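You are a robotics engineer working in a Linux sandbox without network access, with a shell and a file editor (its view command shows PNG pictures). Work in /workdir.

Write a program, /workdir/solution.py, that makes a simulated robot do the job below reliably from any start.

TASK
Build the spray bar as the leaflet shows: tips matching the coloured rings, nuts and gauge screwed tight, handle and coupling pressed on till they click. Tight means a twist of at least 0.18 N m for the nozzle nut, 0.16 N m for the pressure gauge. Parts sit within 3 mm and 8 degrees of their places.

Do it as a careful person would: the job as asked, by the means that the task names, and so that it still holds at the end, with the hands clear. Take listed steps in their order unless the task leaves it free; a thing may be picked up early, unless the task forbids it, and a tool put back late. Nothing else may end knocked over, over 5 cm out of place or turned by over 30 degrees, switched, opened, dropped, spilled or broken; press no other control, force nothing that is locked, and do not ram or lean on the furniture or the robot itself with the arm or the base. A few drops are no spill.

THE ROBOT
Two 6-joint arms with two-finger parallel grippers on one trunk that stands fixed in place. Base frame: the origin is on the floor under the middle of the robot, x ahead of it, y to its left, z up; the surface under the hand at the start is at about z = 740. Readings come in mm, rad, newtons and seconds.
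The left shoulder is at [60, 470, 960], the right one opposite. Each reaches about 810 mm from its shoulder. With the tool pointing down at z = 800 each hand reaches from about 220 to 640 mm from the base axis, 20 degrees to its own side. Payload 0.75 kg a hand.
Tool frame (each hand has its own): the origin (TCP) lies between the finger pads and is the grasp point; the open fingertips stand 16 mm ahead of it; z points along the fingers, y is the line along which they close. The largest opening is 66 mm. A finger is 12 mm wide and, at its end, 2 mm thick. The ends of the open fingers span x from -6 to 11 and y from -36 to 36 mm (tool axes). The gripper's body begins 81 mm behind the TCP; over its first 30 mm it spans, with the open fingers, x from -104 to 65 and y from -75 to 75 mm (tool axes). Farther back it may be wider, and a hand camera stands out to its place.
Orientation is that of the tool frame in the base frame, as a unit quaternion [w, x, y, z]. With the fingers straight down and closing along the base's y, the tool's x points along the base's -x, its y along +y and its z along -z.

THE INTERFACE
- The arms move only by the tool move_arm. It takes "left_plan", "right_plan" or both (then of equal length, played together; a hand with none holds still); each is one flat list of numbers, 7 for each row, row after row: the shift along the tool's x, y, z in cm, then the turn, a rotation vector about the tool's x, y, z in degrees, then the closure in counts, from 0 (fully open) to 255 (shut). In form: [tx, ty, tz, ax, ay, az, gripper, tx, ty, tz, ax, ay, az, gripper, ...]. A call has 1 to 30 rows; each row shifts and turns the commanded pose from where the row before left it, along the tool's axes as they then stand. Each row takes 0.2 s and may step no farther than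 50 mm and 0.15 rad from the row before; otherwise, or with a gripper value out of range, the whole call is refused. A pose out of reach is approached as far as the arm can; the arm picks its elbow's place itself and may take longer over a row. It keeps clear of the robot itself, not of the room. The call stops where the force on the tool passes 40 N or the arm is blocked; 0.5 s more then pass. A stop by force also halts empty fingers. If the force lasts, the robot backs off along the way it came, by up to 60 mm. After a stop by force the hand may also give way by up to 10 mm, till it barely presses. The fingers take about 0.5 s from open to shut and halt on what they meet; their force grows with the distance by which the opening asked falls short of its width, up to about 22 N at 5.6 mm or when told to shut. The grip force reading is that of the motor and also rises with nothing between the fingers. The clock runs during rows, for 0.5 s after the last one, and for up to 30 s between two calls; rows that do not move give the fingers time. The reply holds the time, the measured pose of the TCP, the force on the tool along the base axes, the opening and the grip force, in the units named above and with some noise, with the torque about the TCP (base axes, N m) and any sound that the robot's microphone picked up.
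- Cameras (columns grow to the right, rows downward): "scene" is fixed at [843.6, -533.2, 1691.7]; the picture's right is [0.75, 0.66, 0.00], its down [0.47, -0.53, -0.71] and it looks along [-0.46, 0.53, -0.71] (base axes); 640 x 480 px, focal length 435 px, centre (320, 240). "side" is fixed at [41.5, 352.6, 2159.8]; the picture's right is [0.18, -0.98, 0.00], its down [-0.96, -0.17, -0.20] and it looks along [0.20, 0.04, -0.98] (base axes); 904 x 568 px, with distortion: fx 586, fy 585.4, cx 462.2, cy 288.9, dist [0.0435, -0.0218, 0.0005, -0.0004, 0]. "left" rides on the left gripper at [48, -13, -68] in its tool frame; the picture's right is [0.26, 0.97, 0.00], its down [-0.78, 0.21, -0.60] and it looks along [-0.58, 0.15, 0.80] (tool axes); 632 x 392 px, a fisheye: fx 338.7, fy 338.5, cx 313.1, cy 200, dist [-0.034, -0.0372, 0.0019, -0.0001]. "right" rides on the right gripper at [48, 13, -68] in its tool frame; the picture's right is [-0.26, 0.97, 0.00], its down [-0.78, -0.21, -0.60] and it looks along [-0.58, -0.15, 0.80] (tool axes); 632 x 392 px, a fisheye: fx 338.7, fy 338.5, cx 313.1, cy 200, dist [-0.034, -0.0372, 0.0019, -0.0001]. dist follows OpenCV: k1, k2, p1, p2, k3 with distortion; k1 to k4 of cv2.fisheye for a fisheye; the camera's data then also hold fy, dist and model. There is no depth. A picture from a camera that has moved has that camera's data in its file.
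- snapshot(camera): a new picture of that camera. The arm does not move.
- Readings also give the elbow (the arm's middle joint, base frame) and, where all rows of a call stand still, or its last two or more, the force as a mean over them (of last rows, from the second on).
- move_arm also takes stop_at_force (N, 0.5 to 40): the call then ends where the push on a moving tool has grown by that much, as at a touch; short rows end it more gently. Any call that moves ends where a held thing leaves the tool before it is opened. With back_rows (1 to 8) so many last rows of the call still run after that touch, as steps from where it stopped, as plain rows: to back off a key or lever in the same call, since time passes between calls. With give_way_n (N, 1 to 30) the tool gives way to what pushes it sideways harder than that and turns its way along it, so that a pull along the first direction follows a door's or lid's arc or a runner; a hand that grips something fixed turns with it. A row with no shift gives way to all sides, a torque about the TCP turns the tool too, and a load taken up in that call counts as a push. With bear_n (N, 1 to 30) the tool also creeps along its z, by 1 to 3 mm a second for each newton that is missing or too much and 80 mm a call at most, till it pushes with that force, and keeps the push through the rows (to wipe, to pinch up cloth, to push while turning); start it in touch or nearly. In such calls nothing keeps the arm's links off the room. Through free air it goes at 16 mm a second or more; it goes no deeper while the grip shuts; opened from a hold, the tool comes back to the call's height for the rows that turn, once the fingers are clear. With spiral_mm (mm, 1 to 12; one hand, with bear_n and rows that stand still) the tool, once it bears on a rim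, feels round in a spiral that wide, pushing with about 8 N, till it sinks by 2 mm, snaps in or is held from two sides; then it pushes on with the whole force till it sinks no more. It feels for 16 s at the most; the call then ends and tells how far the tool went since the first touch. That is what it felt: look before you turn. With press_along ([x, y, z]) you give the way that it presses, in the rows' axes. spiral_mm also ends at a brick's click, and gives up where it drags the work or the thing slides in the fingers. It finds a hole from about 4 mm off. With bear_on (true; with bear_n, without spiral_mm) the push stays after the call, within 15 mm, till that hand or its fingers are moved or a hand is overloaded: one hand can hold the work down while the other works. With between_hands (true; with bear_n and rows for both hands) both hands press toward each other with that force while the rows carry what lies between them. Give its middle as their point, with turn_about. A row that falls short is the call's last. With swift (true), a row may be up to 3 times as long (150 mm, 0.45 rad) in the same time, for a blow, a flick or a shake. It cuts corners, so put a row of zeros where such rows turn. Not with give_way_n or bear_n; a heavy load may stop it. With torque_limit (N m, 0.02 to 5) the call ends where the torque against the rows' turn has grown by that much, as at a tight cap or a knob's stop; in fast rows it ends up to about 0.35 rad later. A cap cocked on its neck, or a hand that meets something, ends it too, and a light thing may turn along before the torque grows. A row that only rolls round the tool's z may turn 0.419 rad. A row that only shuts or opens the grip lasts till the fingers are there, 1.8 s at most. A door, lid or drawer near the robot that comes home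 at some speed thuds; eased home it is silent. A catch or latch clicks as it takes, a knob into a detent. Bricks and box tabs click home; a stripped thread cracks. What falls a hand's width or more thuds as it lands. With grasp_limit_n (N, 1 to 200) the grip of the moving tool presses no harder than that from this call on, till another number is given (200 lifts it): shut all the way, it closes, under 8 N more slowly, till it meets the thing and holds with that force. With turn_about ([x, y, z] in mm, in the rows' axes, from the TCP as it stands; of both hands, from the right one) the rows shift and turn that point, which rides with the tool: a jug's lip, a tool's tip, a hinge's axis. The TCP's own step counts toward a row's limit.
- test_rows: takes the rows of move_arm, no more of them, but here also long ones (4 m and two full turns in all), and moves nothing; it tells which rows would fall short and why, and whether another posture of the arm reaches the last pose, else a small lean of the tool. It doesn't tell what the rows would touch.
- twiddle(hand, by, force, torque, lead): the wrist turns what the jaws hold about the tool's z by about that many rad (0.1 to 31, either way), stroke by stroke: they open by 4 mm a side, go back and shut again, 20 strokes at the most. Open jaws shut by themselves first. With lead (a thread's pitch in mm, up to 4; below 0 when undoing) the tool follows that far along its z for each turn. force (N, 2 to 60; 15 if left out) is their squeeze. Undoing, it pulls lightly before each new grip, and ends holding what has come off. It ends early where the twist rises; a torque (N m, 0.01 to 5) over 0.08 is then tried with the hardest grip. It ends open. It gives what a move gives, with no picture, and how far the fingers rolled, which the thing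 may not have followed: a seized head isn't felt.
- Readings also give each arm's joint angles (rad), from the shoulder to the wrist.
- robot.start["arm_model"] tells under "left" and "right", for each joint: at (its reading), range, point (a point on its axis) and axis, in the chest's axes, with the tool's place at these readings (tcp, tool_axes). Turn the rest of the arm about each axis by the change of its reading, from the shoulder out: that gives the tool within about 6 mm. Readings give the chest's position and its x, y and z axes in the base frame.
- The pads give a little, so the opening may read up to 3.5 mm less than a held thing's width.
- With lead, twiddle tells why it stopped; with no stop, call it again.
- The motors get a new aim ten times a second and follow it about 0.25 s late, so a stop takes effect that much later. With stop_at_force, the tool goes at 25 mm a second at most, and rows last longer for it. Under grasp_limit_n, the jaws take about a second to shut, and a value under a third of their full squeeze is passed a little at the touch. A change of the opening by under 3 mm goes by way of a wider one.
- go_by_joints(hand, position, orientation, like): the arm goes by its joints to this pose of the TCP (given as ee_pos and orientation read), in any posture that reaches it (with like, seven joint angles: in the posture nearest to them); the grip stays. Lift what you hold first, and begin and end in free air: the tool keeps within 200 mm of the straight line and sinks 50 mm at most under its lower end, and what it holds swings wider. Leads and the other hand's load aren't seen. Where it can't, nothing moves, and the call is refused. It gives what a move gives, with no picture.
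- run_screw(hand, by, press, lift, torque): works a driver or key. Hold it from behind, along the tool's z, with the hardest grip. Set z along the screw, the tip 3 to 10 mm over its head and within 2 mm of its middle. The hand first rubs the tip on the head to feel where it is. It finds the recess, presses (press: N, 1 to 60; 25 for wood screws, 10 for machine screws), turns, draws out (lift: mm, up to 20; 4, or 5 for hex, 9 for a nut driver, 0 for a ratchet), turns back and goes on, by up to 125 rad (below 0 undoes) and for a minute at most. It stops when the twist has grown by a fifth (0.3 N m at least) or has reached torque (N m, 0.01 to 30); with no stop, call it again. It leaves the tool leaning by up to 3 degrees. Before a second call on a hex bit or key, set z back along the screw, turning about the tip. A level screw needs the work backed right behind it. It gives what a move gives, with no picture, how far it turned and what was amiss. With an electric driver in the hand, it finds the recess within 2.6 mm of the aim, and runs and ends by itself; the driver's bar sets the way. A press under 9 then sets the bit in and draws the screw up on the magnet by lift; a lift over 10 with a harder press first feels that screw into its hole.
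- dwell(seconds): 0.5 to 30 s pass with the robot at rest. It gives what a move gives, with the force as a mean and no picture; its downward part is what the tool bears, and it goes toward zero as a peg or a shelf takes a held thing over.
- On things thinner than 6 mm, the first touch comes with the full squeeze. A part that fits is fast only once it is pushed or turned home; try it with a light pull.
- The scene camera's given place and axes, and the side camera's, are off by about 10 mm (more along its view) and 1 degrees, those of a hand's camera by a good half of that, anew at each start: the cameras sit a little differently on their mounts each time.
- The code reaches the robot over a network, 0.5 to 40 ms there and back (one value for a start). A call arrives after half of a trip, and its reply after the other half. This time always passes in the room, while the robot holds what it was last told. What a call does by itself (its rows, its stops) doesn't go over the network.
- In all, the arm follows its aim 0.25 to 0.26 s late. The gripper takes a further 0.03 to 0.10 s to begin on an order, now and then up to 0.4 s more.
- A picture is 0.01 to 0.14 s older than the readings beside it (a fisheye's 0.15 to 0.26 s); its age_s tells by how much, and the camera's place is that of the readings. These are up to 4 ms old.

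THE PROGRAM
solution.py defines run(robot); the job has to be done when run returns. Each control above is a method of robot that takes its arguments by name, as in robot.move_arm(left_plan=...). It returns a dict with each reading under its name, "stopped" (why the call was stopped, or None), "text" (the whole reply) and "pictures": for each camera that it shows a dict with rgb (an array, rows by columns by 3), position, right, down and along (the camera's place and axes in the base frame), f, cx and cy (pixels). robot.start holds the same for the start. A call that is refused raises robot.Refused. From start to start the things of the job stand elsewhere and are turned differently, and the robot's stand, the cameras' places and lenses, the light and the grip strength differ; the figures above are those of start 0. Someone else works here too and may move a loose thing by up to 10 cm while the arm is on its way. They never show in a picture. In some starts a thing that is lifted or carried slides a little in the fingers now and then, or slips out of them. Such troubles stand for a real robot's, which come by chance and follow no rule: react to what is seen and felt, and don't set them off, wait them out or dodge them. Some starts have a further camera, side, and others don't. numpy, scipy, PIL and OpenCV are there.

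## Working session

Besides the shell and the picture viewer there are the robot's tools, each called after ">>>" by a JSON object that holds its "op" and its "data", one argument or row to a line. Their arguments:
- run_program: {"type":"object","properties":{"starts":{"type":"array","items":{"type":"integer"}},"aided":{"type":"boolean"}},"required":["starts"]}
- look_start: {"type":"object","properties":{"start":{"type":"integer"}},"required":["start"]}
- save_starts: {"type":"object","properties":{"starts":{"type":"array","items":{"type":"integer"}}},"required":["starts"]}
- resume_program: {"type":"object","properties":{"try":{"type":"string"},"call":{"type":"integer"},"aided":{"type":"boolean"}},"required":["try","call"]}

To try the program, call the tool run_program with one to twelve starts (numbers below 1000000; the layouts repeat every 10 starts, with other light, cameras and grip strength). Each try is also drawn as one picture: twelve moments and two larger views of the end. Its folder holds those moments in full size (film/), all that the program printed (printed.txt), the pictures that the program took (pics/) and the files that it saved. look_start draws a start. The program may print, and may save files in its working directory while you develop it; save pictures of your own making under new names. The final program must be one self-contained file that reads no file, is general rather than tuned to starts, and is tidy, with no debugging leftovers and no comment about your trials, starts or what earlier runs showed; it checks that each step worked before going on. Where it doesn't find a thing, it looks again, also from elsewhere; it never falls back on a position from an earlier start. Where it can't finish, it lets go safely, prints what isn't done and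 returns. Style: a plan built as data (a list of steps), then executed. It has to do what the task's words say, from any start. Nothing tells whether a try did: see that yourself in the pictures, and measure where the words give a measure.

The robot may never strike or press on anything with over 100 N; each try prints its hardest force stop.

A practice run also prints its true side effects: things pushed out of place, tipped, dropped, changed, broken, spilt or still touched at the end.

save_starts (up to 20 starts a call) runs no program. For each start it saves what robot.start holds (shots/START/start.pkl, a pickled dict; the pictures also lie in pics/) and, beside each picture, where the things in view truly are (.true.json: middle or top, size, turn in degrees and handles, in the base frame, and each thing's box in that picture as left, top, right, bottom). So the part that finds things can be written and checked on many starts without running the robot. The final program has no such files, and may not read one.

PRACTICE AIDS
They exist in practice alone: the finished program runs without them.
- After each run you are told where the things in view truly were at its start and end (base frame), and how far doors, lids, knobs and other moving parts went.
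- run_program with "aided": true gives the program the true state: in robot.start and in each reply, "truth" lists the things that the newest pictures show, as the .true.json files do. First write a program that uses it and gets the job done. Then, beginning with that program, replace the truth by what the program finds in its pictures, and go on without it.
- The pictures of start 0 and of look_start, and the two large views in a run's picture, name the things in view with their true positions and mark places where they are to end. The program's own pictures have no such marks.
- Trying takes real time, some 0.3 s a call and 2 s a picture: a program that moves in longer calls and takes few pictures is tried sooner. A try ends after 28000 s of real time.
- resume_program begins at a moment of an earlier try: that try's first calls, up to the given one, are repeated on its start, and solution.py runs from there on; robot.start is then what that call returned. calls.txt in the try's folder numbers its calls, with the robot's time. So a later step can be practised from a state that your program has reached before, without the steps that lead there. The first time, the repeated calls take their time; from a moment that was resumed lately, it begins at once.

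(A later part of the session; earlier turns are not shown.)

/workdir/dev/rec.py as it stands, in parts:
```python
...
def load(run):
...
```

View /workdir/v/a.png

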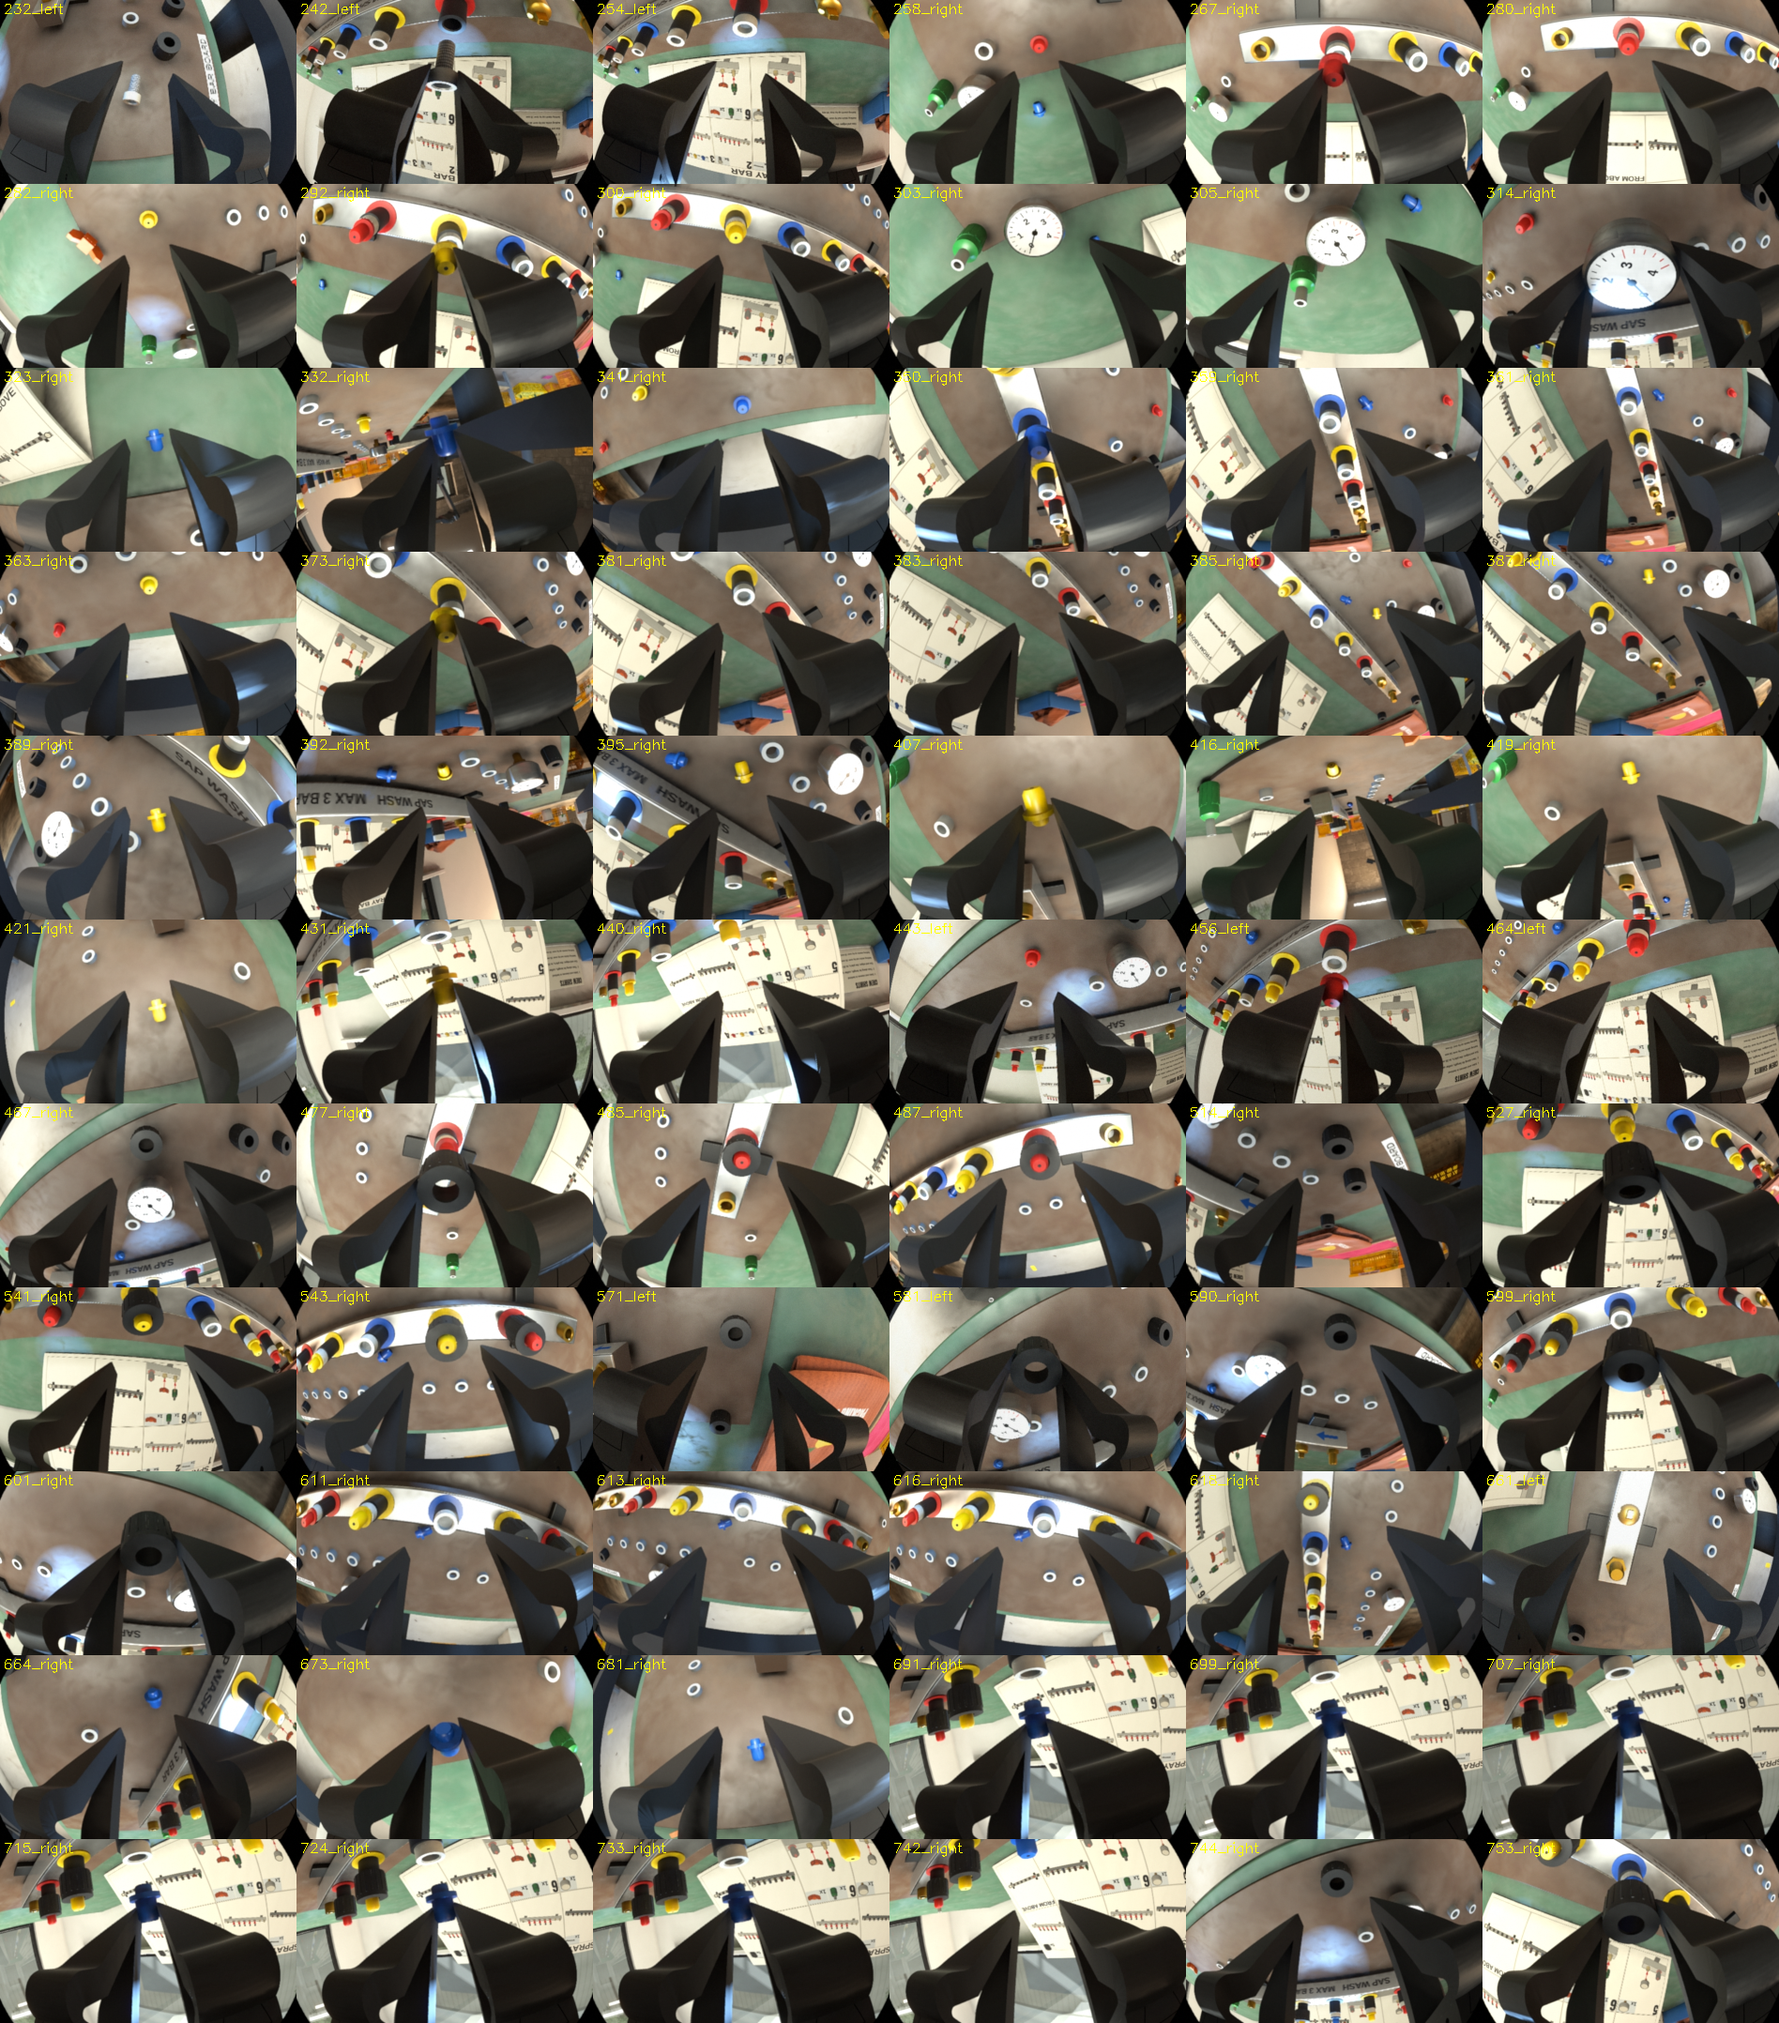

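View /workdir/v/b.png

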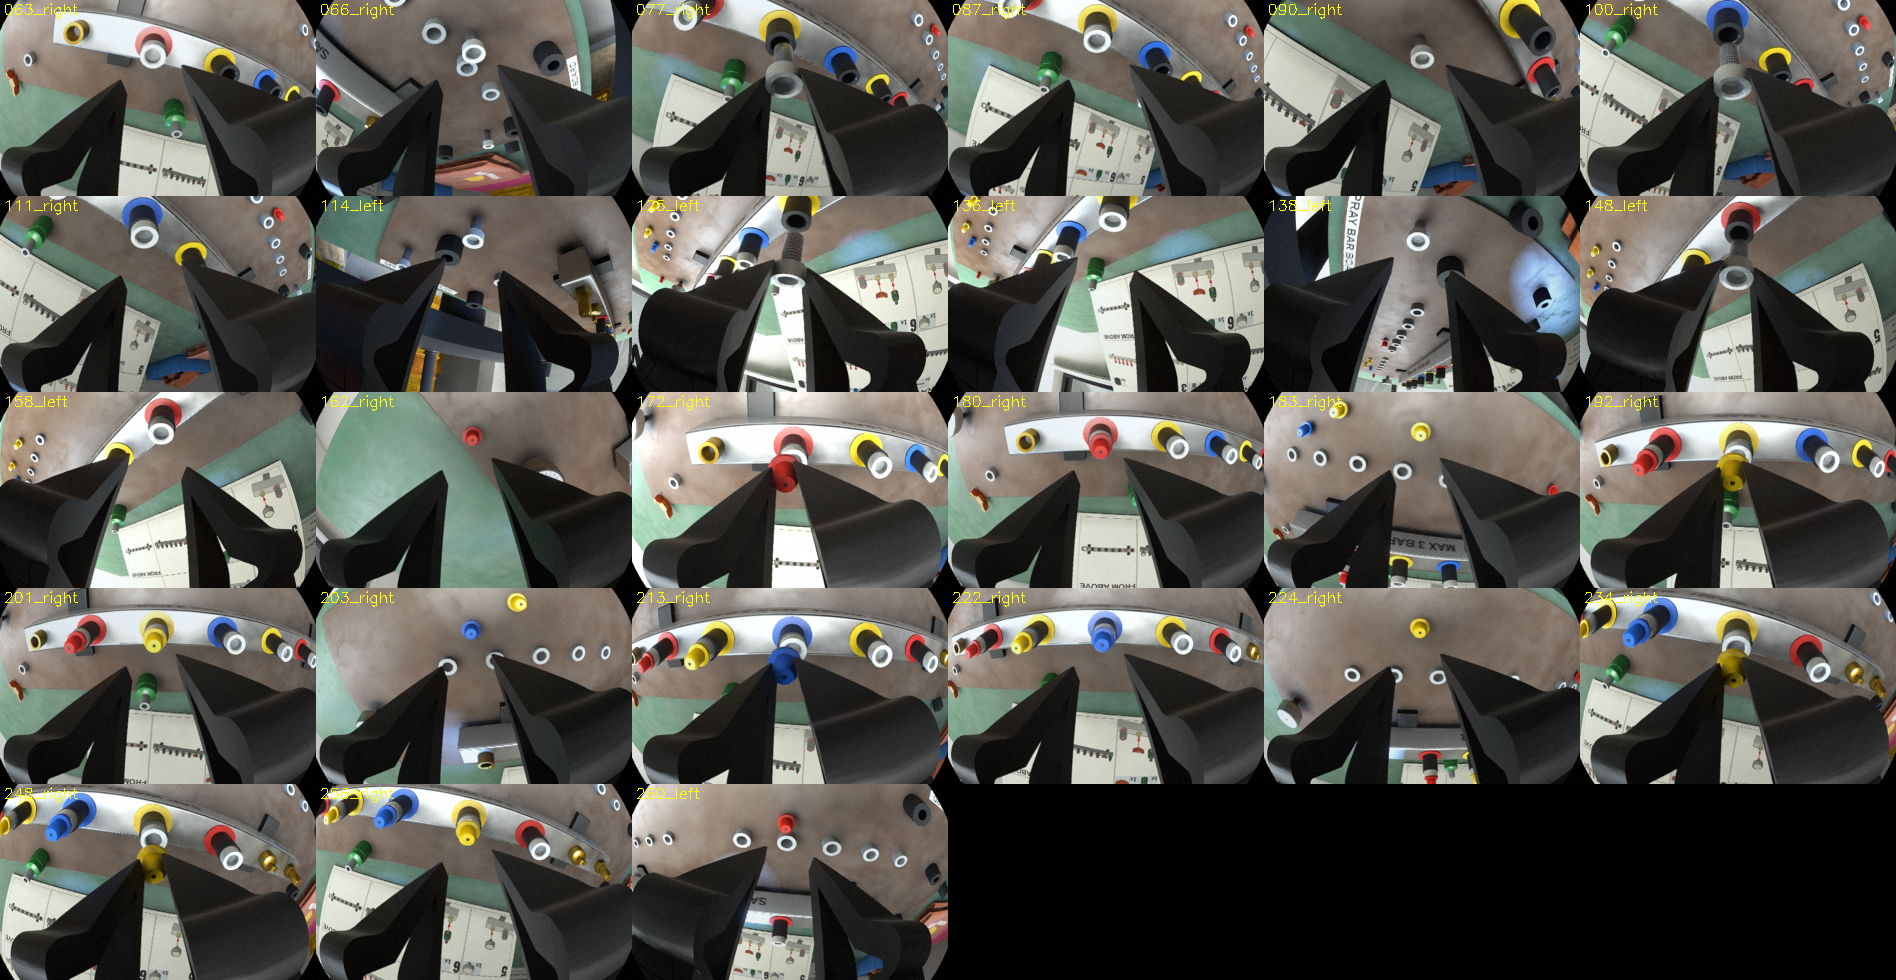

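```bash
cd /workdir && sed -n '575,630p' runs/052_start122/calls.txt | cut -c1-120 | paste - - ; grep -n "def \|^class " solution.py | sed -n '60,200p' | cut -c1-130
```

```text
575 1055.8 s move_arm	576 1063.6 s move_arm
577 1065.5 s move_arm	578 1067.0 s move_arm
579 1068.3 s move_arm	580 1069.8 s move_arm
581 1071.2 s move_arm	582 1072.4 s move_arm
583 1074.5 s move_arm	584 1076.1 s move_arm
585 1084.2 s move_arm	586 1085.7 s move_arm
587 1087.2 s move_arm	588 1088.8 s move_arm
589 1090.2 s move_arm	590 1091.8 s move_arm
591 1092.9 s move_arm	592 1095.1 s move_arm
593 1096.6 s move_arm	594 1105.0 s move_arm
595 1106.5 s move_arm	596 1108.1 s move_arm
597 1109.8 s move_arm	598 1111.2 s move_arm
599 1112.5 s move_arm	600 1114.0 s move_arm
601 1115.5 s move_arm	602 1118.0 s move_arm
603 1119.2 s move_arm	604 1120.5 s move_arm
605 1123.2 s move_arm	606 1123.2 s snapshot
607 1133.6 s move_arm	608 1136.5 s move_arm
609 1136.5 s snapshot	610 1139.2 s move_arm
611 1140.5 s move_arm	612 1141.8 s move_arm
613 1143.4 s move_arm	614 1145.5 s move_arm
615 1146.8 s move_arm	616 1148.3 s move_arm
617 1151.7 s move_arm	618 1151.7 s snapshot
619 1153.4 s move_arm	620 1154.7 s move_arm
621 1156.3 s move_arm	622 1157.4 s move_arm
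623 1158.8 s move_arm	624 1160.3 s move_arm
625 1164.8 s move_arm	626 1164.8 s snapshot
627 1166.8 s move_arm	628 1168.2 s move_arm
629 1169.7 s move_arm	630 1171.2 s move_arm
539:    def rated(frames):
553:def locate(view, shape, frame, prior, others=(), count=400, enough=0.6):
564:def find_mount(views, given):
586:def plane(x_range, y_range, z, step):
591:def white_rings(view):
603:def find_board(view):
631:class Calibration:
639:    def __init__(self, chain, mount):
647:    def _parts(self, errors):
651:    def _offsets(self, angles, errors):
656:    def _camera(self, angles, errors):
661:    def shoulder(self):
665:    def base(self):
668:    def camera(self, angles):
671:    def tool(self, angles):
674:    def angles(self, tool):
679:    def _wobble(self, angles):
685:    def doubt(self, angles):
691:    def learn(self, view, board):
702:        def misses(errors):
715:    def place(self, view, landmarks, others=()):
735:class Load:
742:    def width(self):
746:class Arm:
753:    def __init__(self, robot, side):
763:    def tool(self):
767:    def cargo(self):
771:    def twist(self):
776:    def bears(self):
780:    def _read(self, reply):
786:    def _forget_aim(self, way):
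790:    def _lag(self, angles, way):
796:    def look(self):
801:    def given_mount(self):
808:    def send(self, aims, rest=0, **options):
821:    def follow(self, path, pace=1.0, rest=0, gain=1.0, way=None, **options):
844:    def straight(self, start, goal):
848:    def glide(self, goal, **options):
851:    def swing_to(self, goal):
855:    def above(self, goal, height, point=PAD):
865:    def miss(self, goal, point=PAD):
869:    def open_to(self, width):
872:    def close(self, force=200):
876:    def feel_in(self):
881:    def release(self, width):
894:def toned(colours, tone):
905:def oddness(colours, size):
911:def tinge(view, kind, frame, others):
918:def patches(view, kinds, others, elusive=None):
945:def grounds(place, radius):
950:def rest_priors(kind, frame, spread):
960:def grounded(view, shape, frame):
967:def filled(view, shape, frame):
984:def rate_part(view, kind, start, expected, priors, others, doubt=0.4):
997:def recognise(view, kind, pixel, others):
1019:def find_perched(view, kind, bar, y, tops, others):
1034:def find_parts(view, kinds, others, known=(), elusive=None):
1040:    def hidden(pixel, parts):
1053:def find_easel(views):
1072:def finger_points(opening):
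1082:class Room:
1090:    def __init__(self, bodies, seat=None):
1101:    def _cells(self, points):
1105:    def free(self, points):
1109:    def kept(self, frames, points, above):
1120:    def price(self, tools, opening):
1131:class Part:
1139:    def place(self):
1143:    def body(self):
1147:def nearness(eye, points):
1152:def levelled(frame):
1157:class Bench:
1162:    def __init__(self):
1170:    def fixtures(self):
1175:    def parts(self, kind=None, belief=0.2):
1178:    def bodies(self, without=None):
1183:    def follow_bar(self, view, held):
1196:    def read_rings(self, view, held):
1204:    def ring_tips(self):
1208:    def _clarity(self, view, part, held):
1214:    def take_stock(self, view, held):
1239:    def _around(self, place, reach):
1242:    def suspect(self, place, reach):
1247:    def look_harder(self, kind):
1259:def opening_for(width):
1264:def grasps(kind):
1273:def obliqueness(eye):
1278:def likenesses(kind, frame, count=24):
1286:def hand_costs(arm, room, tools, widths, fuss=1.0):
1306:def cheapest(arm, tools, costs):
1316:def free_spots(arms, room, shared, count):
1330:def pick_costs(arm, bodies, part):
1338:def trouble_to_pick(arms, bodies, part):
1343:class Goal:
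1349:class Route:
1355:    def __init__(self, arms, bench, parts, seat, aside=False):
1376:    def _stages(self, room):
1392:    def _relays(self, room, frames):
1401:    def _put_costs(self, arm, room, goal):
1408:    def pick(self, part):
1416:def best_put(arm, room, goals):
1431:def resting_goals(arms, room, kind):
1440:def best_stroke(arms, room, kind, seat):
1456:def way_to(arm, room, goal, cargo):
1481:def best_viewpoint(arms, bench, dice):
1506:class Trouble(Exception):
1510:def upright(place, yaw=0.0, lean=0.0):
1515:class Hands:
1522:    def __init__(self, robot):
1529:    def _side(arm):
1532:    def _home(self, arm):
1535:    def calibrate(self, arm):
1552:    def get_bearings(self):
1565:    def look(self, arm, stock=True):
1578:    def _study_load(arm, view):
1589:    def search(self, found, views):
1599:    def check(self, arm, stopped):
1611:    def glide(self, arm, goal, **options):
1614:    def travel(self, arm, goal, opening=None, rest=1):
1621:    def park(self, arm):
1626:    def _go(self, arm, goal, opening, rest):
1632:    def rise(self, arm, height, rest=0):
1635:    def come_down(self, arm, goal, tolerance, height=0, point=PAD):
1645:    def sink(self, arm, goal, height, spare, point=PAD, extras=(0, 3, 6)):
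1654:    def fetch(self, route):
1687:    def hover_with_load(self, arm, goals, seat_place=None, height=45):
1707:    def set_down(self, arm, frame):
1722:    def free_hands(self):
1734:    def withdraw(self):
1745:class Seat:
1756:    def frame(self, bar, height=None):
1761:class Thread:
1767:    def safe_turn(self, twist):
1771:    def tight(self, twists):
1778:class Step:
1786:class Job(Hands):
1790:    def __init__(self, robot):
1798:    def empty_seats(self):
1801:    def survey(self, seats):
1809:    def at_hand(self, kinds, belief):
1814:    def under(self, seat):
```

```bash
cd /workdir && ls runs/052_start122/film; python - <<'E'
import json
for n in ['616_right','618_right','661_left','664_right','359_right','361_right','350_right']:
    d=json.load(open(f'/workdir/runs/052_start122/pics/{n}.json')); print(n,{k:d[k] for k in ('position','along')})
E
```

```text
00_0s.png
01_69s.png
02_127s.png
03_183s.png
04_292s.png
05_452s.png
06_694s.png
07_905s.png
08_1120s.png
09_1310s.png
10_1611s.png
11_1963s.png
616_right {'position': [574.2, -125.6, 955.8], 'along': [-0.6037, -0.1294, -0.7867]}
618_right {'position': [506.5, -245.3, 987.2], 'along': [-0.0777, 0.574, -0.8152]}
661_left {'position': [573.5, 83.8, 971.4], 'along': [-0.1258, 0.2797, -0.9518]}
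664_right {'position': [439.3, -54.8, 904.5], 'along': [0.2179, -0.6916, -0.6886]}
359_right {'position': [508.4, -203.0, 966.2], 'along': [0.1118, 0.6138, -0.7815]}
361_right {'position': [508.1, -207.7, 1014.6], 'along': [0.126, 0.6148, -0.7785]}
350_right {'position': [503.4, -205.1, 943.7], 'along': [0.1073, 0.5982, -0.7942]}
```

```bash
cd /workdir && sed -n '1456,1504p;1560,1632p;1745,2105p' solution.py; grep -n snapshot runs/052_start122/calls.txt | awk '$1>520 && $1<620' | paste - - - -
```

```text
def way_to(arm, room, goal, cargo):
    """A smooth path of angles to the goal that stays well above things, the cargo's points included."""
    ends = np.array([arm.tool, goal])
    first, last = arm.angles, arm.model.angles(goal)
    share = np.linspace(0, 1, 61)[:, None]
    blend = np.hstack([math.comb(5, k) * share ** k * (1 - share) ** (5 - k) for k in range(6)])
    points = np.vstack([finger_points(66)[::3], finger_points(0)[::3], cargo])
    best = (np.inf, None)
    for height, back in itertools.product((0, 125, 165, 215, 290), (0, 70, 150)):
        raised = ends.copy()
        raised[:, 2, 3] = np.maximum(raised[:, 2, 3], height)
        drawn = shift(-X * back) @ raised
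        knots = arm.model.angles(np.array([raised[0], drawn[0], drawn[1], raised[1]]))
        knots[:, 5] = first[5], first[5], last[5], last[5]
        path = blend @ np.vstack([first, knots.clip(arm.chain.low, arm.chain.high), last])
        tools = arm.model.tool(path)
        steps = gap(tools[1:], tools[:-1])
        lower = shift(-Z * 8) @ tools[1:]
        kept = np.minimum(room.kept(lower, points, 50), room.kept(lower, Room.BODY[::2], 50))
        across = norm(steps[:, :2], axis=1) + 60 * norm(steps[:, 3:], axis=1)
        cost = norm(steps[:, :3], axis=1).sum() + np.array([200, 40, 20, 10, 4, 0])[kept] @ across
        best = min(best, (cost, path), key=lambda option: option[0])
    return best[1]


def best_viewpoint(arms, bench, dice):
    """The arm and the tool's frame from which most of what is still unseen would show."""
    room, best = Room(bench.bodies()), (-np.inf, None, None)
    for arm in arms:
        count = 900
        turns = spin(Z, dice.uniform(-2.6, 2.6, count)) @ spin(Y, dice.uniform(-0.35, 0.25, count)) @ DOWN
        tools = pose(turns, dice.uniform((-290, -520, 130), (110, 560, 270), (count, 3)))
        angles = arm.model.angles(tools)
        fit = arm.chain.allows(angles) & (room.kept(shift(-Z * 20) @ tools, Room.BODY, 0) == len(Room.MARGINS))
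        fit &= room.kept(shift(-Z * 20) @ tools, finger_points(66), 0) == len(Room.MARGINS)
        tools, angles = tools[fit], angles[fit]
        cameras = arm.model.camera(angles)
        pixels = arm.last_view.pixels(apply(inv(cameras), bench.CELLS), np.eye(4))
        gains = (sample(arm.last_view.free, pixels, cv2.INTER_NEAREST) * bench.unseen
                 * nearness(cameras[:, None, :3, 3], bench.CELLS))
        effort = 8 + np.abs(angles - arm.angles) @ (3, 2, 1, 0.5, 0.5, 1) + 3 * arm.parked
        for index in np.argsort(-gains.sum(1) / effort)[:60]:
            hidden = np.any([shape.covers(apply(inv(frame), cameras[index, :3, 3]), apply(inv(frame), bench.CELLS))
                             for shape, frame in bench.fixtures()[2:]], 0)
            best = max(best, (gains[index] @ ~hidden / effort[index], arm, tools[index]), key=lambda option: option[0])
    return best[1:]


# ---------------------------------------------------------------- what the hands can do
        for view in views:
            self.bench.follow_bar(view, [])
            self.bench.take_stock(view, [])
            self.bench.read_rings(view, [])

    def look(self, arm, stock=True):
        """Takes a picture and learns from it. Returns the view and the bar's frame as it shows there."""
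        bench, view = self.bench, arm.look()
        view.mask_fingers(arm.model.mount)
        arm.model.place(view, BOARD, bench.bodies()[1:] + arm.cargo)
        if arm.load:
            self._study_load(arm, view)
        bar = bench.follow_bar(view, arm.cargo)
        if stock:
            bench.take_stock(view, arm.cargo)
        return view, bar

    @staticmethod
    def _study_load(arm, view):
        """Finds how the part sits in the fingers, where it may have slid or tipped."""
        (shape, frame), axes = arm.cargo[0], arm.tool[:3, :3]
        tilt = 0.5 + 1.5 * obliqueness(apply(inv(frame), view.eye))
        fit = fit_edges([(view, shape)], frame, trust((1.2, 0.3, 0.7), (0.7, tilt, 1.5), axes), (8, 6, 4, 3, 2, 1.5))
        play = (1.5, 3 * tilt ** 2, 3) if arm.load.grip.firm else 18
        slid = locate(view, shape, frame, trust((3, 0.3, 4), play, axes), count=3000, enough=1)
        fit = slid if slid.score > fit.score + 0.08 else fit
        if fit.score > 0.3:
            arm.load.frame = inv(arm.tool) @ fit.frame

    def search(self, found, views):
        """Looks from one new place after another till the test is met, so many times at most."""
        for _ in range(views):
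            if found():
                break
            arm, tool = best_viewpoint(self.arms, self.bench, self.dice)
            self.travel(arm, tool, 66)
            self.bench.read_rings(self.look(arm)[0], [])
        return found()

    def check(self, arm, stopped):
        """Makes sure that a move went through and that what was held is still held."""
        if arm.load:
            load, place = arm.load, arm.tool[:3, 3]
            if arm.opening < 0.5 * load.width:
                arm.load = None
                self.bench.suspect((place + load.felt_at) / 2, 80 + flat_distance(place, load.felt_at) / 3)
                raise Trouble(f"the {load.kind.name} slipped out of the fingers")
            load.felt_at = place
        if stopped:
            raise Trouble(f"the {arm.side} arm was stopped: {stopped}")

    def glide(self, arm, goal, **options):
        self.check(arm, arm.glide(goal, **options))

    def travel(self, arm, goal, opening=None, rest=1):
        for other in self.arms:
            if other is not arm:
                self.park(other)
        arm.parked = False
        self._go(arm, goal, opening, rest)

    def park(self, arm):
        if not arm.parked:
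            self._go(arm, arm.model.tool(arm.chain.inverse(self._home(arm))), None, 0)
            arm.parked = True

    def _go(self, arm, goal, opening, rest):
        if opening:
            arm.open_to(opening)
        cargo = apply(arm.load.frame, arm.load.kind.shape.points[::5]) if arm.load else np.zeros((0, 3))
        self.check(arm, arm.follow(way_to(arm, Room(self.bench.bodies()), goal, cargo), 1.5, rest, swift=True))

    def rise(self, arm, height, rest=0):
class Seat:
    """A part's place on the bar, with the heights that its foot passes on the way in."""

    kind: Kind | None       # for a tip, known once the ring is read
    y: float
    clear: float            # above this it touches nothing
    mouth: float            # here the fit gets close
    rest: float             # here it stays when let go
    play: float             # how far off the axis it still goes in
    clicks: bool = False

    def frame(self, bar, height=None):
        return bar @ shift((0, self.y, self.kind.foot + (self.rest if height is None else height)))


@dataclass
class Thread:
    sink: float             # how far the part goes down till it is tight
    free: float             # the angle that it still has to turn before it can be tight
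    torque: float           # what the wrist must read: the torque asked for, plus friction, noise and settling
    squeeze: float          # the grip at which the fingers slip before the thread can strip

    def safe_turn(self, twist):
        """How far the part can be turned on from this twist without going far past its torque."""
        return max(self.free, (self.torque + 0.13 - max(twist, 0)) / 1.6)

    def tight(self, twists):
        """Whether the latest twist is ample, or the twist was enough some steps ago and the fingers slip since."""
        slipping = max(twists[:2]) > 0.6 * self.torque and np.mean(twists) > 0.37 * self.torque
        return twists[-1] > self.torque or slipping


@dataclass(eq=False)
class Step:
    words: str
    action: Callable
    arguments: tuple = ()
    attempts: int = 8       # that are left
    done: bool = False


class Job(Hands):
    PECKS = np.array([(0, 0, 0), (0, 0, 0), (1, 0, 0), (-1, 0, 0), (0, 1, 0), (0, -1, 0)])
    LOOMING = 1.7           # a part in the fingers seems so much nearer to the camera than it is

    def __init__(self, robot):
        super().__init__(robot)
        self.seats = []
        self.mounted = {}       # seat: the part's frame on the bar
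        self.doubted = set()    # the seats under which something may have been pulled out
        self.muddled = False    # whether the latest attempt ended in trouble

    @property
    def empty_seats(self):
        return [seat for seat in self.seats if seat not in self.mounted]

    def survey(self, seats):
        """Finds the mat, the easel and the bar, and notes which tip the ring at each of the seats asks for."""
        self.get_bearings()
        if not self.search(lambda: all(self.bench.ring_tips()), 8):
            raise Trouble("the colours of the rings can't be made out")
        for seat, tip in zip(seats, self.bench.ring_tips()):
            seat.kind = tip

    def at_hand(self, kinds, belief):
        """Whether there is a part of these kinds for each seat that is still empty."""
        return all(len(self.bench.parts(kind, belief)) >= sum(seat.kind is kind for seat in self.empty_seats)
                   for kind in kinds)

    def under(self, seat):
        """The filled seats below one, from the top down."""
        return [other for other in reversed(self.mounted) if other.y == seat.y]

    def _mount(self, seat, frame):
        """Books a part's frame on the bar or, with None, that its seat is empty."""
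        self.mounted = {seat: frame for seat, frame in {**self.mounted, seat: frame}.items() if frame is not None}
        self.bench.built = sum([seat.kind.shape.turned(frame) for seat, frame in self.mounted.items()], BAR)
        self.bench.elusive = None
        self.bench.wanted = [kind for kind in KINDS if any(other.kind is kind for other in self.empty_seats)]
        self.bench.loose = [part for part in self.bench.loose if part.kind in self.bench.wanted]

    # ------------------------------------------------------------ making room

    def lay_out(self, seats):
        """Finds the parts, and brings those forward that the growing spray bar would get in the way of."""
        bench = self.bench
        self.seats = seats
        self.search(lambda: self.at_hand(KINDS, 0.33), 12)
        for part in bench.parts(belief=0.25):
            last = max((i for i, seat in enumerate(seats) if seat.kind is part.kind), default=0)
            later = [(seat.kind.shape, seat.frame(bench.bar)) for seat in seats[:last]]
            if part in bench.loose and trouble_to_pick(self.arms, bench.bodies(part.place) + later, part) > 5:
                now = trouble_to_pick(self.arms, bench.bodies(part.place), part)
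                if now > 4 and self.make_room(part):
                    now = trouble_to_pick(self.arms, bench.bodies(part.place), part)
                if trouble_to_pick(self.arms, bench.bodies(part.place) + later, part) > max(5, now + 1):
                    self.set_aside(part)

    def set_aside(self, part):
        seat = next(seat for seat in self.empty_seats if seat.kind is part.kind)
        route = Route(self.arms, self.bench, [part], seat.frame(self.bench.bar), aside=True)
        if np.isfinite(route.cost):
            self.fetch(route)
            self.set_down(route.arm, self.hover_with_load(route.arm, route.goals)[1])

    def make_room(self, part):
        """Moves what keeps the hand from a part: a neighbour, or an end of the bar. Tells whether it moved anything."""
        bench, bodies = self.bench, self.bench.bodies(part.place)
        options = [(trouble_to_pick(self.arms, bodies, part) - 1, None, ())]
        for other in bench.parts():
            if 14 < flat_distance(other.place, part.place) < 170:
                rest = [body for body in bodies if body[1] is not other.frame]
                bother = trouble_to_pick(self.arms, bench.bodies(other.place), other)
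                options.append((trouble_to_pick(self.arms, rest, part) + bother / 4, self.set_aside, (other,)))
        for (y, pivot), way in itertools.product((FEET, FEET[::-1]), (45, -45)):
            motion = bench.bar @ turned_about(Y * pivot, spin(Z, way / (y - pivot))) @ inv(bench.bar)
            bar = motion @ bench.bar
            rest = [(shape, bar if shape is bench.built else frame) for shape, frame in bodies]
            others = Room([other.body for other in bench.parts()] + [(BOARD, np.eye(4))])
            if norm(apply(bar, Y * 30)[:2] - (0, 30)) < 35 and others.kept(bar[None], BAR.points, -9)[0] > 1:
                options.append((trouble_to_pick(self.arms, rest, part) + 1, self.slide_bar, (y, motion)))
        _, action, arguments = min(options, key=lambda option: option[0])
        if action:
            action(*arguments)
        return bool(action)

    def slide_bar(self, y, motion):
        """Takes the bar by its sides over one of its feet and slides it about the other one."""
        bench, width = self.bench, 39
        frames = bench.bar @ upright((0, y, 32), 90) @ pose(spin(Z, np.array([0, np.pi])))[:, None] \
            @ pose(spin(Y, LEANS[np.abs(LEANS) < 0.4])) @ shift(-PAD)
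        room = Room([body for body in bench.bodies() if body[0] is not bench.built])
        arm = min(self.arms, key=lambda arm: flat_distance(arm.model.shoulder, frames[0, 0, :3, 3]))
        best = cheapest(arm, frames, sum(hand_costs(arm, room, ends, width) for ends in (frames, motion @ frames)))
        if not best:
            raise Trouble("the bar is out of reach")
        tool = frames[best]
        self.travel(arm, raised(tool, 90), opening_for(width))
        self.come_down(arm, tool, 2.5)
        self.check(arm, arm.close())
        self.glide(arm, motion @ tool, pace=0.12, gain=0)
        self.check(arm, arm.release(opening_for(width)))
        bench.bar = levelled(arm.tool @ inv(tool) @ bench.bar)
        self.rise(arm, 90, rest=2)
        self.look(arm)

    # ------------------------------------------------------------ putting parts in

    def put_in(self, seat):
        """Brings a part to the seat, by way of the mat if it must change hands or be stood up, and puts it in."""
        bench, kind = self.bench, seat.kind
        if seat in self.doubted:
            self.review(seat)
        self.search(lambda: self.at_hand([kind], 0.25), 3)
        for _ in range(5):
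            if not self.search(lambda: bench.parts(kind), 6):
                bench.look_harder(kind)
                if not self.search(lambda: bench.parts(kind), 14):
                    raise Trouble(f"no {kind.name} is to be seen")
            bar = bench.bar
            route = Route(self.arms, bench, bench.parts(kind), seat.frame(bar))
            if route.cost > 3 * RELAY and self.make_room(route.part):
                continue
            if np.isinf(route.cost):
                route.part.belief *= 0.6
                bench.suspect(route.part.place, 60)
                raise Trouble(f"the {kind.name} is out of reach")
            self.fetch(route)
            arm, height = route.arm, seat.clear - seat.rest + 18
            for peck in self.PECKS:
                goal, frame, seen = self.hover_with_load(arm, route.goals, route.seat[:3, 3], height)
                if not goal.seat:
                    self.set_down(arm, frame)
                    break
                self.check_tip(seat, arm.last_view, seen, arm.cargo)
                if self.insert(arm, seat, inv(bar) @ shift(peck * seat.play) @ frame, seen) or self.stuck(arm, seat):
                    self.check(arm, arm.release(opening_for(arm.load.width)))
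                    if self.sits(arm, seat, arm.tool):
                        return
                    raise Trouble(f"the {kind.name} does not sit in its place")
            else:
                self.doubted |= {seat} if kind is NUT else set()
                raise Trouble(f"the {kind.name} does not find its way in")
        raise Trouble(f"the {kind.name} does not get to its place")

    def insert(self, arm, seat, posture, bar):
        """Lowers the load into its seat. Tells whether it went in rather than standing on the rim."""
        load = arm.load
        centre = (self.mounted[self.under(seat)[0]][:3, 3] - Y * seat.y) if seat.kind in TIPS else 0
        sight = unit(arm.cargo[0][1][:3, 3] - arm.last_view.eye)
        place = apply(bar, posture[:3, 3] + (centre - self.LOOMING * sight) * (1, 1, 0))
        tool = pose(levelled(bar)[:3, :3] @ posture[:3, :3], place) @ inv(load.frame)
        foot, depth = apply(load.frame, -Z * seat.kind.foot), seat.mouth - 2 - seat.rest
        entry, push = raised(tool, depth), -3 if seat.clicks else -5
        arm.heard = ""
        self.come_down(arm, entry, seat.play + 0.4, 5.5, foot)
        if seat.kind is not NUT:
            self.sink(arm, entry, push, 2, foot)
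        elif self.sink(arm, entry, push, 2, foot, extras=(0,)) > 2.3:
            self.check(arm, arm.feel_in())      # rather than lift it off again, which may draw the tip out
        if arm.miss(entry, foot)[2] - push > 2.8:
            return False
        if seat.clicks:
            for push in (3, 9, 14, 19, 24):
                if "snap" not in arm.heard:
                    self.glide(arm, arm.above(entry, -depth - push, foot), pace=0.15, gain=0)
            return "snap" in arm.heard
        if depth > 8:
            self.sink(arm, entry, 1.5 - depth, 3, foot)
        return True

    def stuck(self, arm, seat):
        """Lifts the load off its seat. Tells whether it has taken hold there after all and does not come up."""
        start = arm.tool
        self.rise(arm, 20)
        if arm.miss(start)[2] < 7:
            return True
        self.rise(arm, seat.clear - seat.mouth + 5)
        return False

    def sits(self, arm, seat, tool, score=0.35):
        """Looks from above the tool's frame whether the part sits in its seat, twice if need be, and books that."""
        bench, kind = self.bench, seat.kind
        for up, back in ((45, 0), (55, 35)):
            self.glide(arm, raised(tool, up) @ shift(-Z * back), pace=0.4, rest=2)
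            view, bar = self.look(arm, stock=bool(back))
            frame, others = seat.frame(bar), bench.fixtures()
            fit = locate(view, kind.shape, frame, trust((0.8, 0.8, 2), (3, 3, 3)), others)
            askew = find_perched(view, kind, bar, seat.y, {seat.mouth, seat.clear}, others)
            lies = abs(askew.frame[2, 2]) < 0.6 and askew.score > max(fit.score, 0.5)
            pale = kind in TIPS and tinge(view, kind, fit.frame, others) < 0.5
            off = gap(fit.frame, frame)
            if fit.score > score and abs(off[2]) < 5.5 and norm(off[3:5]) < 0.2 and not lies and not pale:
                self.check_tip(seat, view, bar, [(kind.shape, frame)], Part(kind, fit.frame, 0.7))
                self._mount(seat, seat.frame(np.eye(4)) @ shift(bar[:3, :3].T @ off[:3] * (0.7, 0.7, 0)))
                return True
        if askew.score > 0.45 and tinge(view, kind, askew.frame, others) > 0.5 * (kind in TIPS):
            bench.loose.append(Part(kind, askew.frame, 0.7))
        bench.suspect(frame[:3, 3], 70)
        return False

    def check_tip(self, seat, view, bar, nut, *loose):
        """Makes sure that the tip still shows under a nut; if not, a nut that is on already counts as loose."""
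        if seat.kind is NUT:
            tip = self.under(seat)[0]
            if tinge(view, tip.kind, bar @ self.mounted[tip], [(BAR, bar)] + nut) < 0.15:
                self.doubted.add(seat)
                self.bench.loose += loose
                raise Trouble(f"the {tip.kind.name} does not show in its nozzle")

    def review(self, seat):
        """Clears a seat and looks which of the parts under it are still there, from the top down."""
        bench, below = self.bench, self.under(seat)
        for part in bench.parts(seat.kind):
            if part.place[2] > BAR_TOP:
                self.set_aside(part)
        for other in below:
            frame = other.frame(bench.bar)
            arm, tool, _ = best_stroke(self.arms, Room(bench.bodies(), frame[:3, 3]), NUT, frame)
            if arm:
                self.travel(arm, raised(tool, 45), 50)
                self._mount(other, None)
                if self.sits(arm, other, tool, 0.48):
                    break
        self.doubted.remove(seat)
        if self.under(seat) != below:
            raise Trouble("the nozzle must be filled again")

    # ------------------------------------------------------------ screwing

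    def tighten(self, seat, thread):
        """Turns a part stroke by stroke, pushing it onto its thread, till the wrist feels that it is tight."""
        bench, kind, grip = self.bench, seat.kind, seat.kind.grips[0]
        frame = seat.frame(bench.bar)
        arm, start, sweep = best_stroke(self.arms, Room(bench.bodies(), frame[:3, 3]), kind, frame)
        if not arm:
            raise Trouble(f"no hand can turn the {kind.name}")
        arm.intent = start
        self.travel(arm, raised(start, 45), opening_for(grip.width))
        axis = seat.frame(self.look(arm, stock=False)[1])[:3, 3]
        start = shift(axis - frame[:3, 3]) @ start
        plumb = start[2, 2] < -0.995

        def arc(first, last, push=0.0, lead=0.0):
            angles = np.linspace(first, last, 3 + int(abs(last - first) / 0.05))[1:]
            return arm.model.angles(np.array([raised(turned_about(axis, spin(Z, -angle)) @ start, -push - lead * angle)
                                              for angle in angles]))

        self.come_down(arm, start, 2.0)
        turned, twists, tight = 0.0, [0.0] * 6, False
        while not tight:
            if turned > 25:
                raise Trouble(f"the {kind.name} does not get tight")
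            if turned:
                self.check(arm, arm.follow(arc(angle, 0), 2.8 if plumb else 1.2, swift=True))
            self.check(arm, arm.close(thread.squeeze))
            if not grip.holds(arm.opening):
                raise Trouble(f"the fingers did not close on the {kind.name} as they should")
            angle, push = 0.0, 3 - arm.miss(start)[2]
            while not tight and angle < sweep - 0.05:
                step = min(sweep - angle, thread.safe_turn(twists[-1]))
                self.check(arm, arm.follow(arc(angle, angle + step, push, 0.25), 1.6 if plumb else 1.0, gain=0,
                                           way=Arm.PUSHING if plumb else None, swift=True))
                angle, turned, twists = angle + step, turned + step, twists[1:] + [arm.twist]
                thread.free, tight = thread.free - step, thread.tight(twists)
            self.check(arm, arm.release(opening_for(grip.width)))
        self.rise(arm, 45)
        self._mount(seat, seat.frame(np.eye(4), seat.rest - thread.sink))


def make_plan(job):
    """The leaflet's steps, in its order."""
    strainers = [Seat(STRAINER, y, 78, 78, 54, 1.3) for y in NOZZLES]
    tips = [Seat(None, y, 86.7, 86.7, 80.7, 1.9) for y in NOZZLES]
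    nuts = [Seat(NUT, y, 103.1, 80, 73, 1.5) for y in NOZZLES]
    gauge = Seat(GAUGE, PORT, 66, 66, 57, 1.9)
    coupling = Seat(COUPLING, INLET, 81, 81, 58, 1.7, clicks=True)
    handle = Seat(HANDLE, VALVE, 74, 74, 64.8, 1.3, clicks=True)
    plan = [Step("find the bar and read its rings", job.survey, (tips,)),
            Step("lay out the parts", job.lay_out, (strainers + tips + nuts + [gauge, coupling, handle],))]
    for name, seats in (("a strainer", strainers), ("the matching tip", tips)):
        plan += [Step(f"put {name} in nozzle {n}", job.put_in, (seat,)) for n, seat in enumerate(seats, 1)]
    for n, seat in enumerate(nuts, 1):
        plan += [Step(f"put a nut on nozzle {n}", job.put_in, (seat,)),
                 Step(f"tighten the nut on nozzle {n}", job.tighten, (seat, Thread(4, 11.4, 0.42, 200)))]
    return plan + [Step("put the gauge in its port", job.put_in, (gauge,)),
                   Step("tighten the gauge", job.tighten, (gauge, Thread(3, 12.8, 0.36, 17))),
                   Step("press the coupling on", job.put_in, (coupling,)),
                   Step("press the handle on", job.put_in, (handle,))]


def attempt(job, step):
    """Tries a step once, after freeing the hands if the attempt before ended in trouble."""
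    step.attempts -= 1
    try:
        if job.muddled:
            job.free_hands()
        step.action(*step.arguments)
        step.done, job.muddled = True, False
    except (Trouble, job.robot.Refused, ValueError, cv2.error) as trouble:
        print(f"{step.words}: {trouble}")
        step.done, job.muddled = False, True


def open_steps(job, plan):
    """The steps that are not done yet, or whose part has come out again."""
    return [step for step in plan
            if not step.done or step.action == job.put_in and step.arguments[0] in job.empty_seats]


def carry_out(job, plan):
    """Works on the first open step till none is left or one has failed too often. Returns the open steps."""
    while (steps := open_steps(job, plan)) and steps[0].attempts:
        attempt(job, steps[0])
    return steps


def run(robot):
    job = Job(robot)
    left = carry_out(job, make_plan(job)) + carry_out(job, [Step("take the hands away", job.withdraw)])
    print("not done: " + "; ".join(step.words for step in left) if left else "the spray bar is built")
59:59 131.7 s snapshot	61:61 135.9 s snapshot	520:520 951.5 s snapshot	529:529 965.1 s snapshot
538:538 982.4 s snapshot	547:547 997.0 s snapshot	549:549 1000.6 s snapshot	558:558 1016.6 s snapshot
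560:560 1019.4 s snapshot	563:563 1024.9 s snapshot	565:565 1029.5 s snapshot	606:606 1123.2 s snapshot
609:609 1136.5 s snapshot	618:618 1151.7 s snapshot		
```

>>> {"op": "run_program", "data": {
  "starts": [127,123]
}}

```text
start 127: the program ran to its end; ended at 1250 s after 712 calls; force stops 0; side effects: none; picture: runs/053_start127/film.png
truly, at the start (base frame, mm): nozzle strainer middle [573.0, 202.0, 764.0], turned -61.0 degrees; red spray tip middle [583.0, -98.0, 759.0], turned 125.0 degrees; nozzle strainer middle [306.0, 298.0, 764.0], turned -95.0 degrees; yellow spray tip middle [331.0, 129.0, 759.0], turned 151.0 degrees; nozzle strainer middle [284.0, 241.0, 764.0], turned -170.0 degrees; blue spray tip middle [554.0, -238.0, 759.0], turned -99.0 degrees; nozzle strainer middle [335.0, -63.0, 764.0], turned 0.0 degrees; yellow spray tip middle [312.0, -461.0, 759.0], turned -176.0 degrees; nozzle strainer middle [357.0, 193.0, 764.0], turned 18.0 degrees; red spray tip middle [370.0, -443.0, 759.0], turned 56.0 degrees; nozzle nut middle [418.0, 358.0, 760.0], turned 63.0 degrees; nozzle nut middle [386.0, 302.0, 760.0], turned -53.0 degrees; nozzle nut middle [550.0, 285.0, 760.0], turned -148.0 degrees; nozzle nut middle [275.0, 169.0, 760.0], turned -76.0 degrees; nozzle nut middle [744.0, 251.0, 752.0], turned 70.0 degrees; pressure gauge middle [621.0, -399.0, 763.0], turned -178.0 degrees
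truly, at the end (base frame, mm): nozzle strainer middle [471.0, -15.0, 818.0], turned -78.0 degrees; red spray tip middle [470.0, 55.0, 840.0], turned 121.0 degrees; nozzle strainer middle [471.0, -85.0, 818.0], turned 112.0 degrees; yellow spray tip middle [471.0, -15.0, 840.0], turned -6.0 degrees; nozzle strainer middle [469.0, -155.0, 818.0], turned 171.0 degrees; blue spray tip middle [471.0, -86.0, 840.0], turned -92.0 degrees; nozzle strainer middle [470.0, -225.0, 818.0], turned -31.0 degrees; yellow spray tip middle [470.0, -155.0, 840.0], turned -150.0 degrees; nozzle strainer middle [470.0, 56.0, 818.0], turned 11.0 degrees; red spray tip middle [470.0, -225.0, 840.0], turned 79.0 degrees; nozzle nut middle [470.0, -85.0, 829.0], turned -133.0 degrees; nozzle nut middle [470.0, -155.0, 829.0], turned -118.0 degrees; nozzle nut middle [470.0, -15.0, 829.0], turned 154.0 degrees; nozzle nut middle [470.0, -225.0, 829.0], turned -125.0 degrees; nozzle nut middle [470.0, 55.0, 829.0], turned 50.0 degrees; pressure gauge middle [470.0, -300.0, 825.0], turned -127.0 degrees
the spray bar is built

start 123: the program ran to its end; ended at 1400 s after 782 calls; force stops 0; side effects: none; picture: runs/053_start123/film.png
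truly, at the start (base frame, mm): nozzle strainer middle [596.0, 367.0, 756.0], turned 9.0 degrees; red spray tip middle [311.0, -224.0, 759.0], turned 112.0 degrees; nozzle strainer middle [284.0, 162.0, 764.0], turned 113.0 degrees; yellow spray tip middle [283.0, -60.0, 759.0], turned -13.0 degrees; nozzle strainer middle [301.0, 304.0, 764.0], turned 56.0 degrees; blue spray tip middle [325.0, -406.0, 759.0], turned -108.0 degrees; nozzle strainer middle [631.0, 204.0, 756.0], turned -55.0 degrees; yellow spray tip middle [409.0, -361.0, 759.0], turned -104.0 degrees; nozzle strainer middle [518.0, 283.0, 764.0], turned 73.0 degrees; red spray tip middle [567.0, -379.0, 759.0], turned 52.0 degrees; nozzle nut middle [557.0, 121.0, 760.0], turned -160.0 degrees; nozzle nut middle [450.0, 300.0, 760.0], turned 127.0 degrees; nozzle nut middle [601.0, 313.0, 757.0], turned -99.0 degrees; nozzle nut middle [419.0, 379.0, 760.0], turned -156.0 degrees; nozzle nut middle [364.0, 375.0, 760.0], turned 24.0 degrees; pressure gauge middle [278.0, -305.0, 771.0], turned 117.0 degrees
truly, at the end (base frame, mm): nozzle strainer middle [471.0, -155.0, 818.0], turned -93.0 degrees; red spray tip middle [470.0, 55.0, 840.0], turned -115.0 degrees; nozzle strainer middle [470.0, -226.0, 818.0], turned 80.0 degrees; yellow spray tip middle [471.0, -15.0, 840.0], turned -29.0 degrees; nozzle strainer middle [471.0, -85.0, 818.0], turned 163.0 degrees; blue spray tip middle [471.0, -86.0, 840.0], turned -78.0 degrees; nozzle strainer middle [470.0, 55.0, 818.0], turned -80.0 degrees; yellow spray tip middle [471.0, -155.0, 840.0], turned -87.0 degrees; nozzle strainer middle [471.0, -16.0, 818.0], turned 49.0 degrees; red spray tip middle [470.0, -226.0, 840.0], turned 68.0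 degrees; nozzle nut middle [470.0, 55.0, 829.0], turned 146.0 degrees; nozzle nut middle [470.0, -155.0, 829.0], turned 57.0 degrees; nozzle nut middle [470.0, -85.0, 829.0], turned 178.0 degrees; nozzle nut middle [470.0, -15.0, 829.0], turned 7.0 degrees; nozzle nut middle [470.0, -225.0, 829.0], turned -69.0 degrees; pressure gauge middle [470.0, -300.0, 825.0], turned 135.0 degrees
the spray bar is built
```

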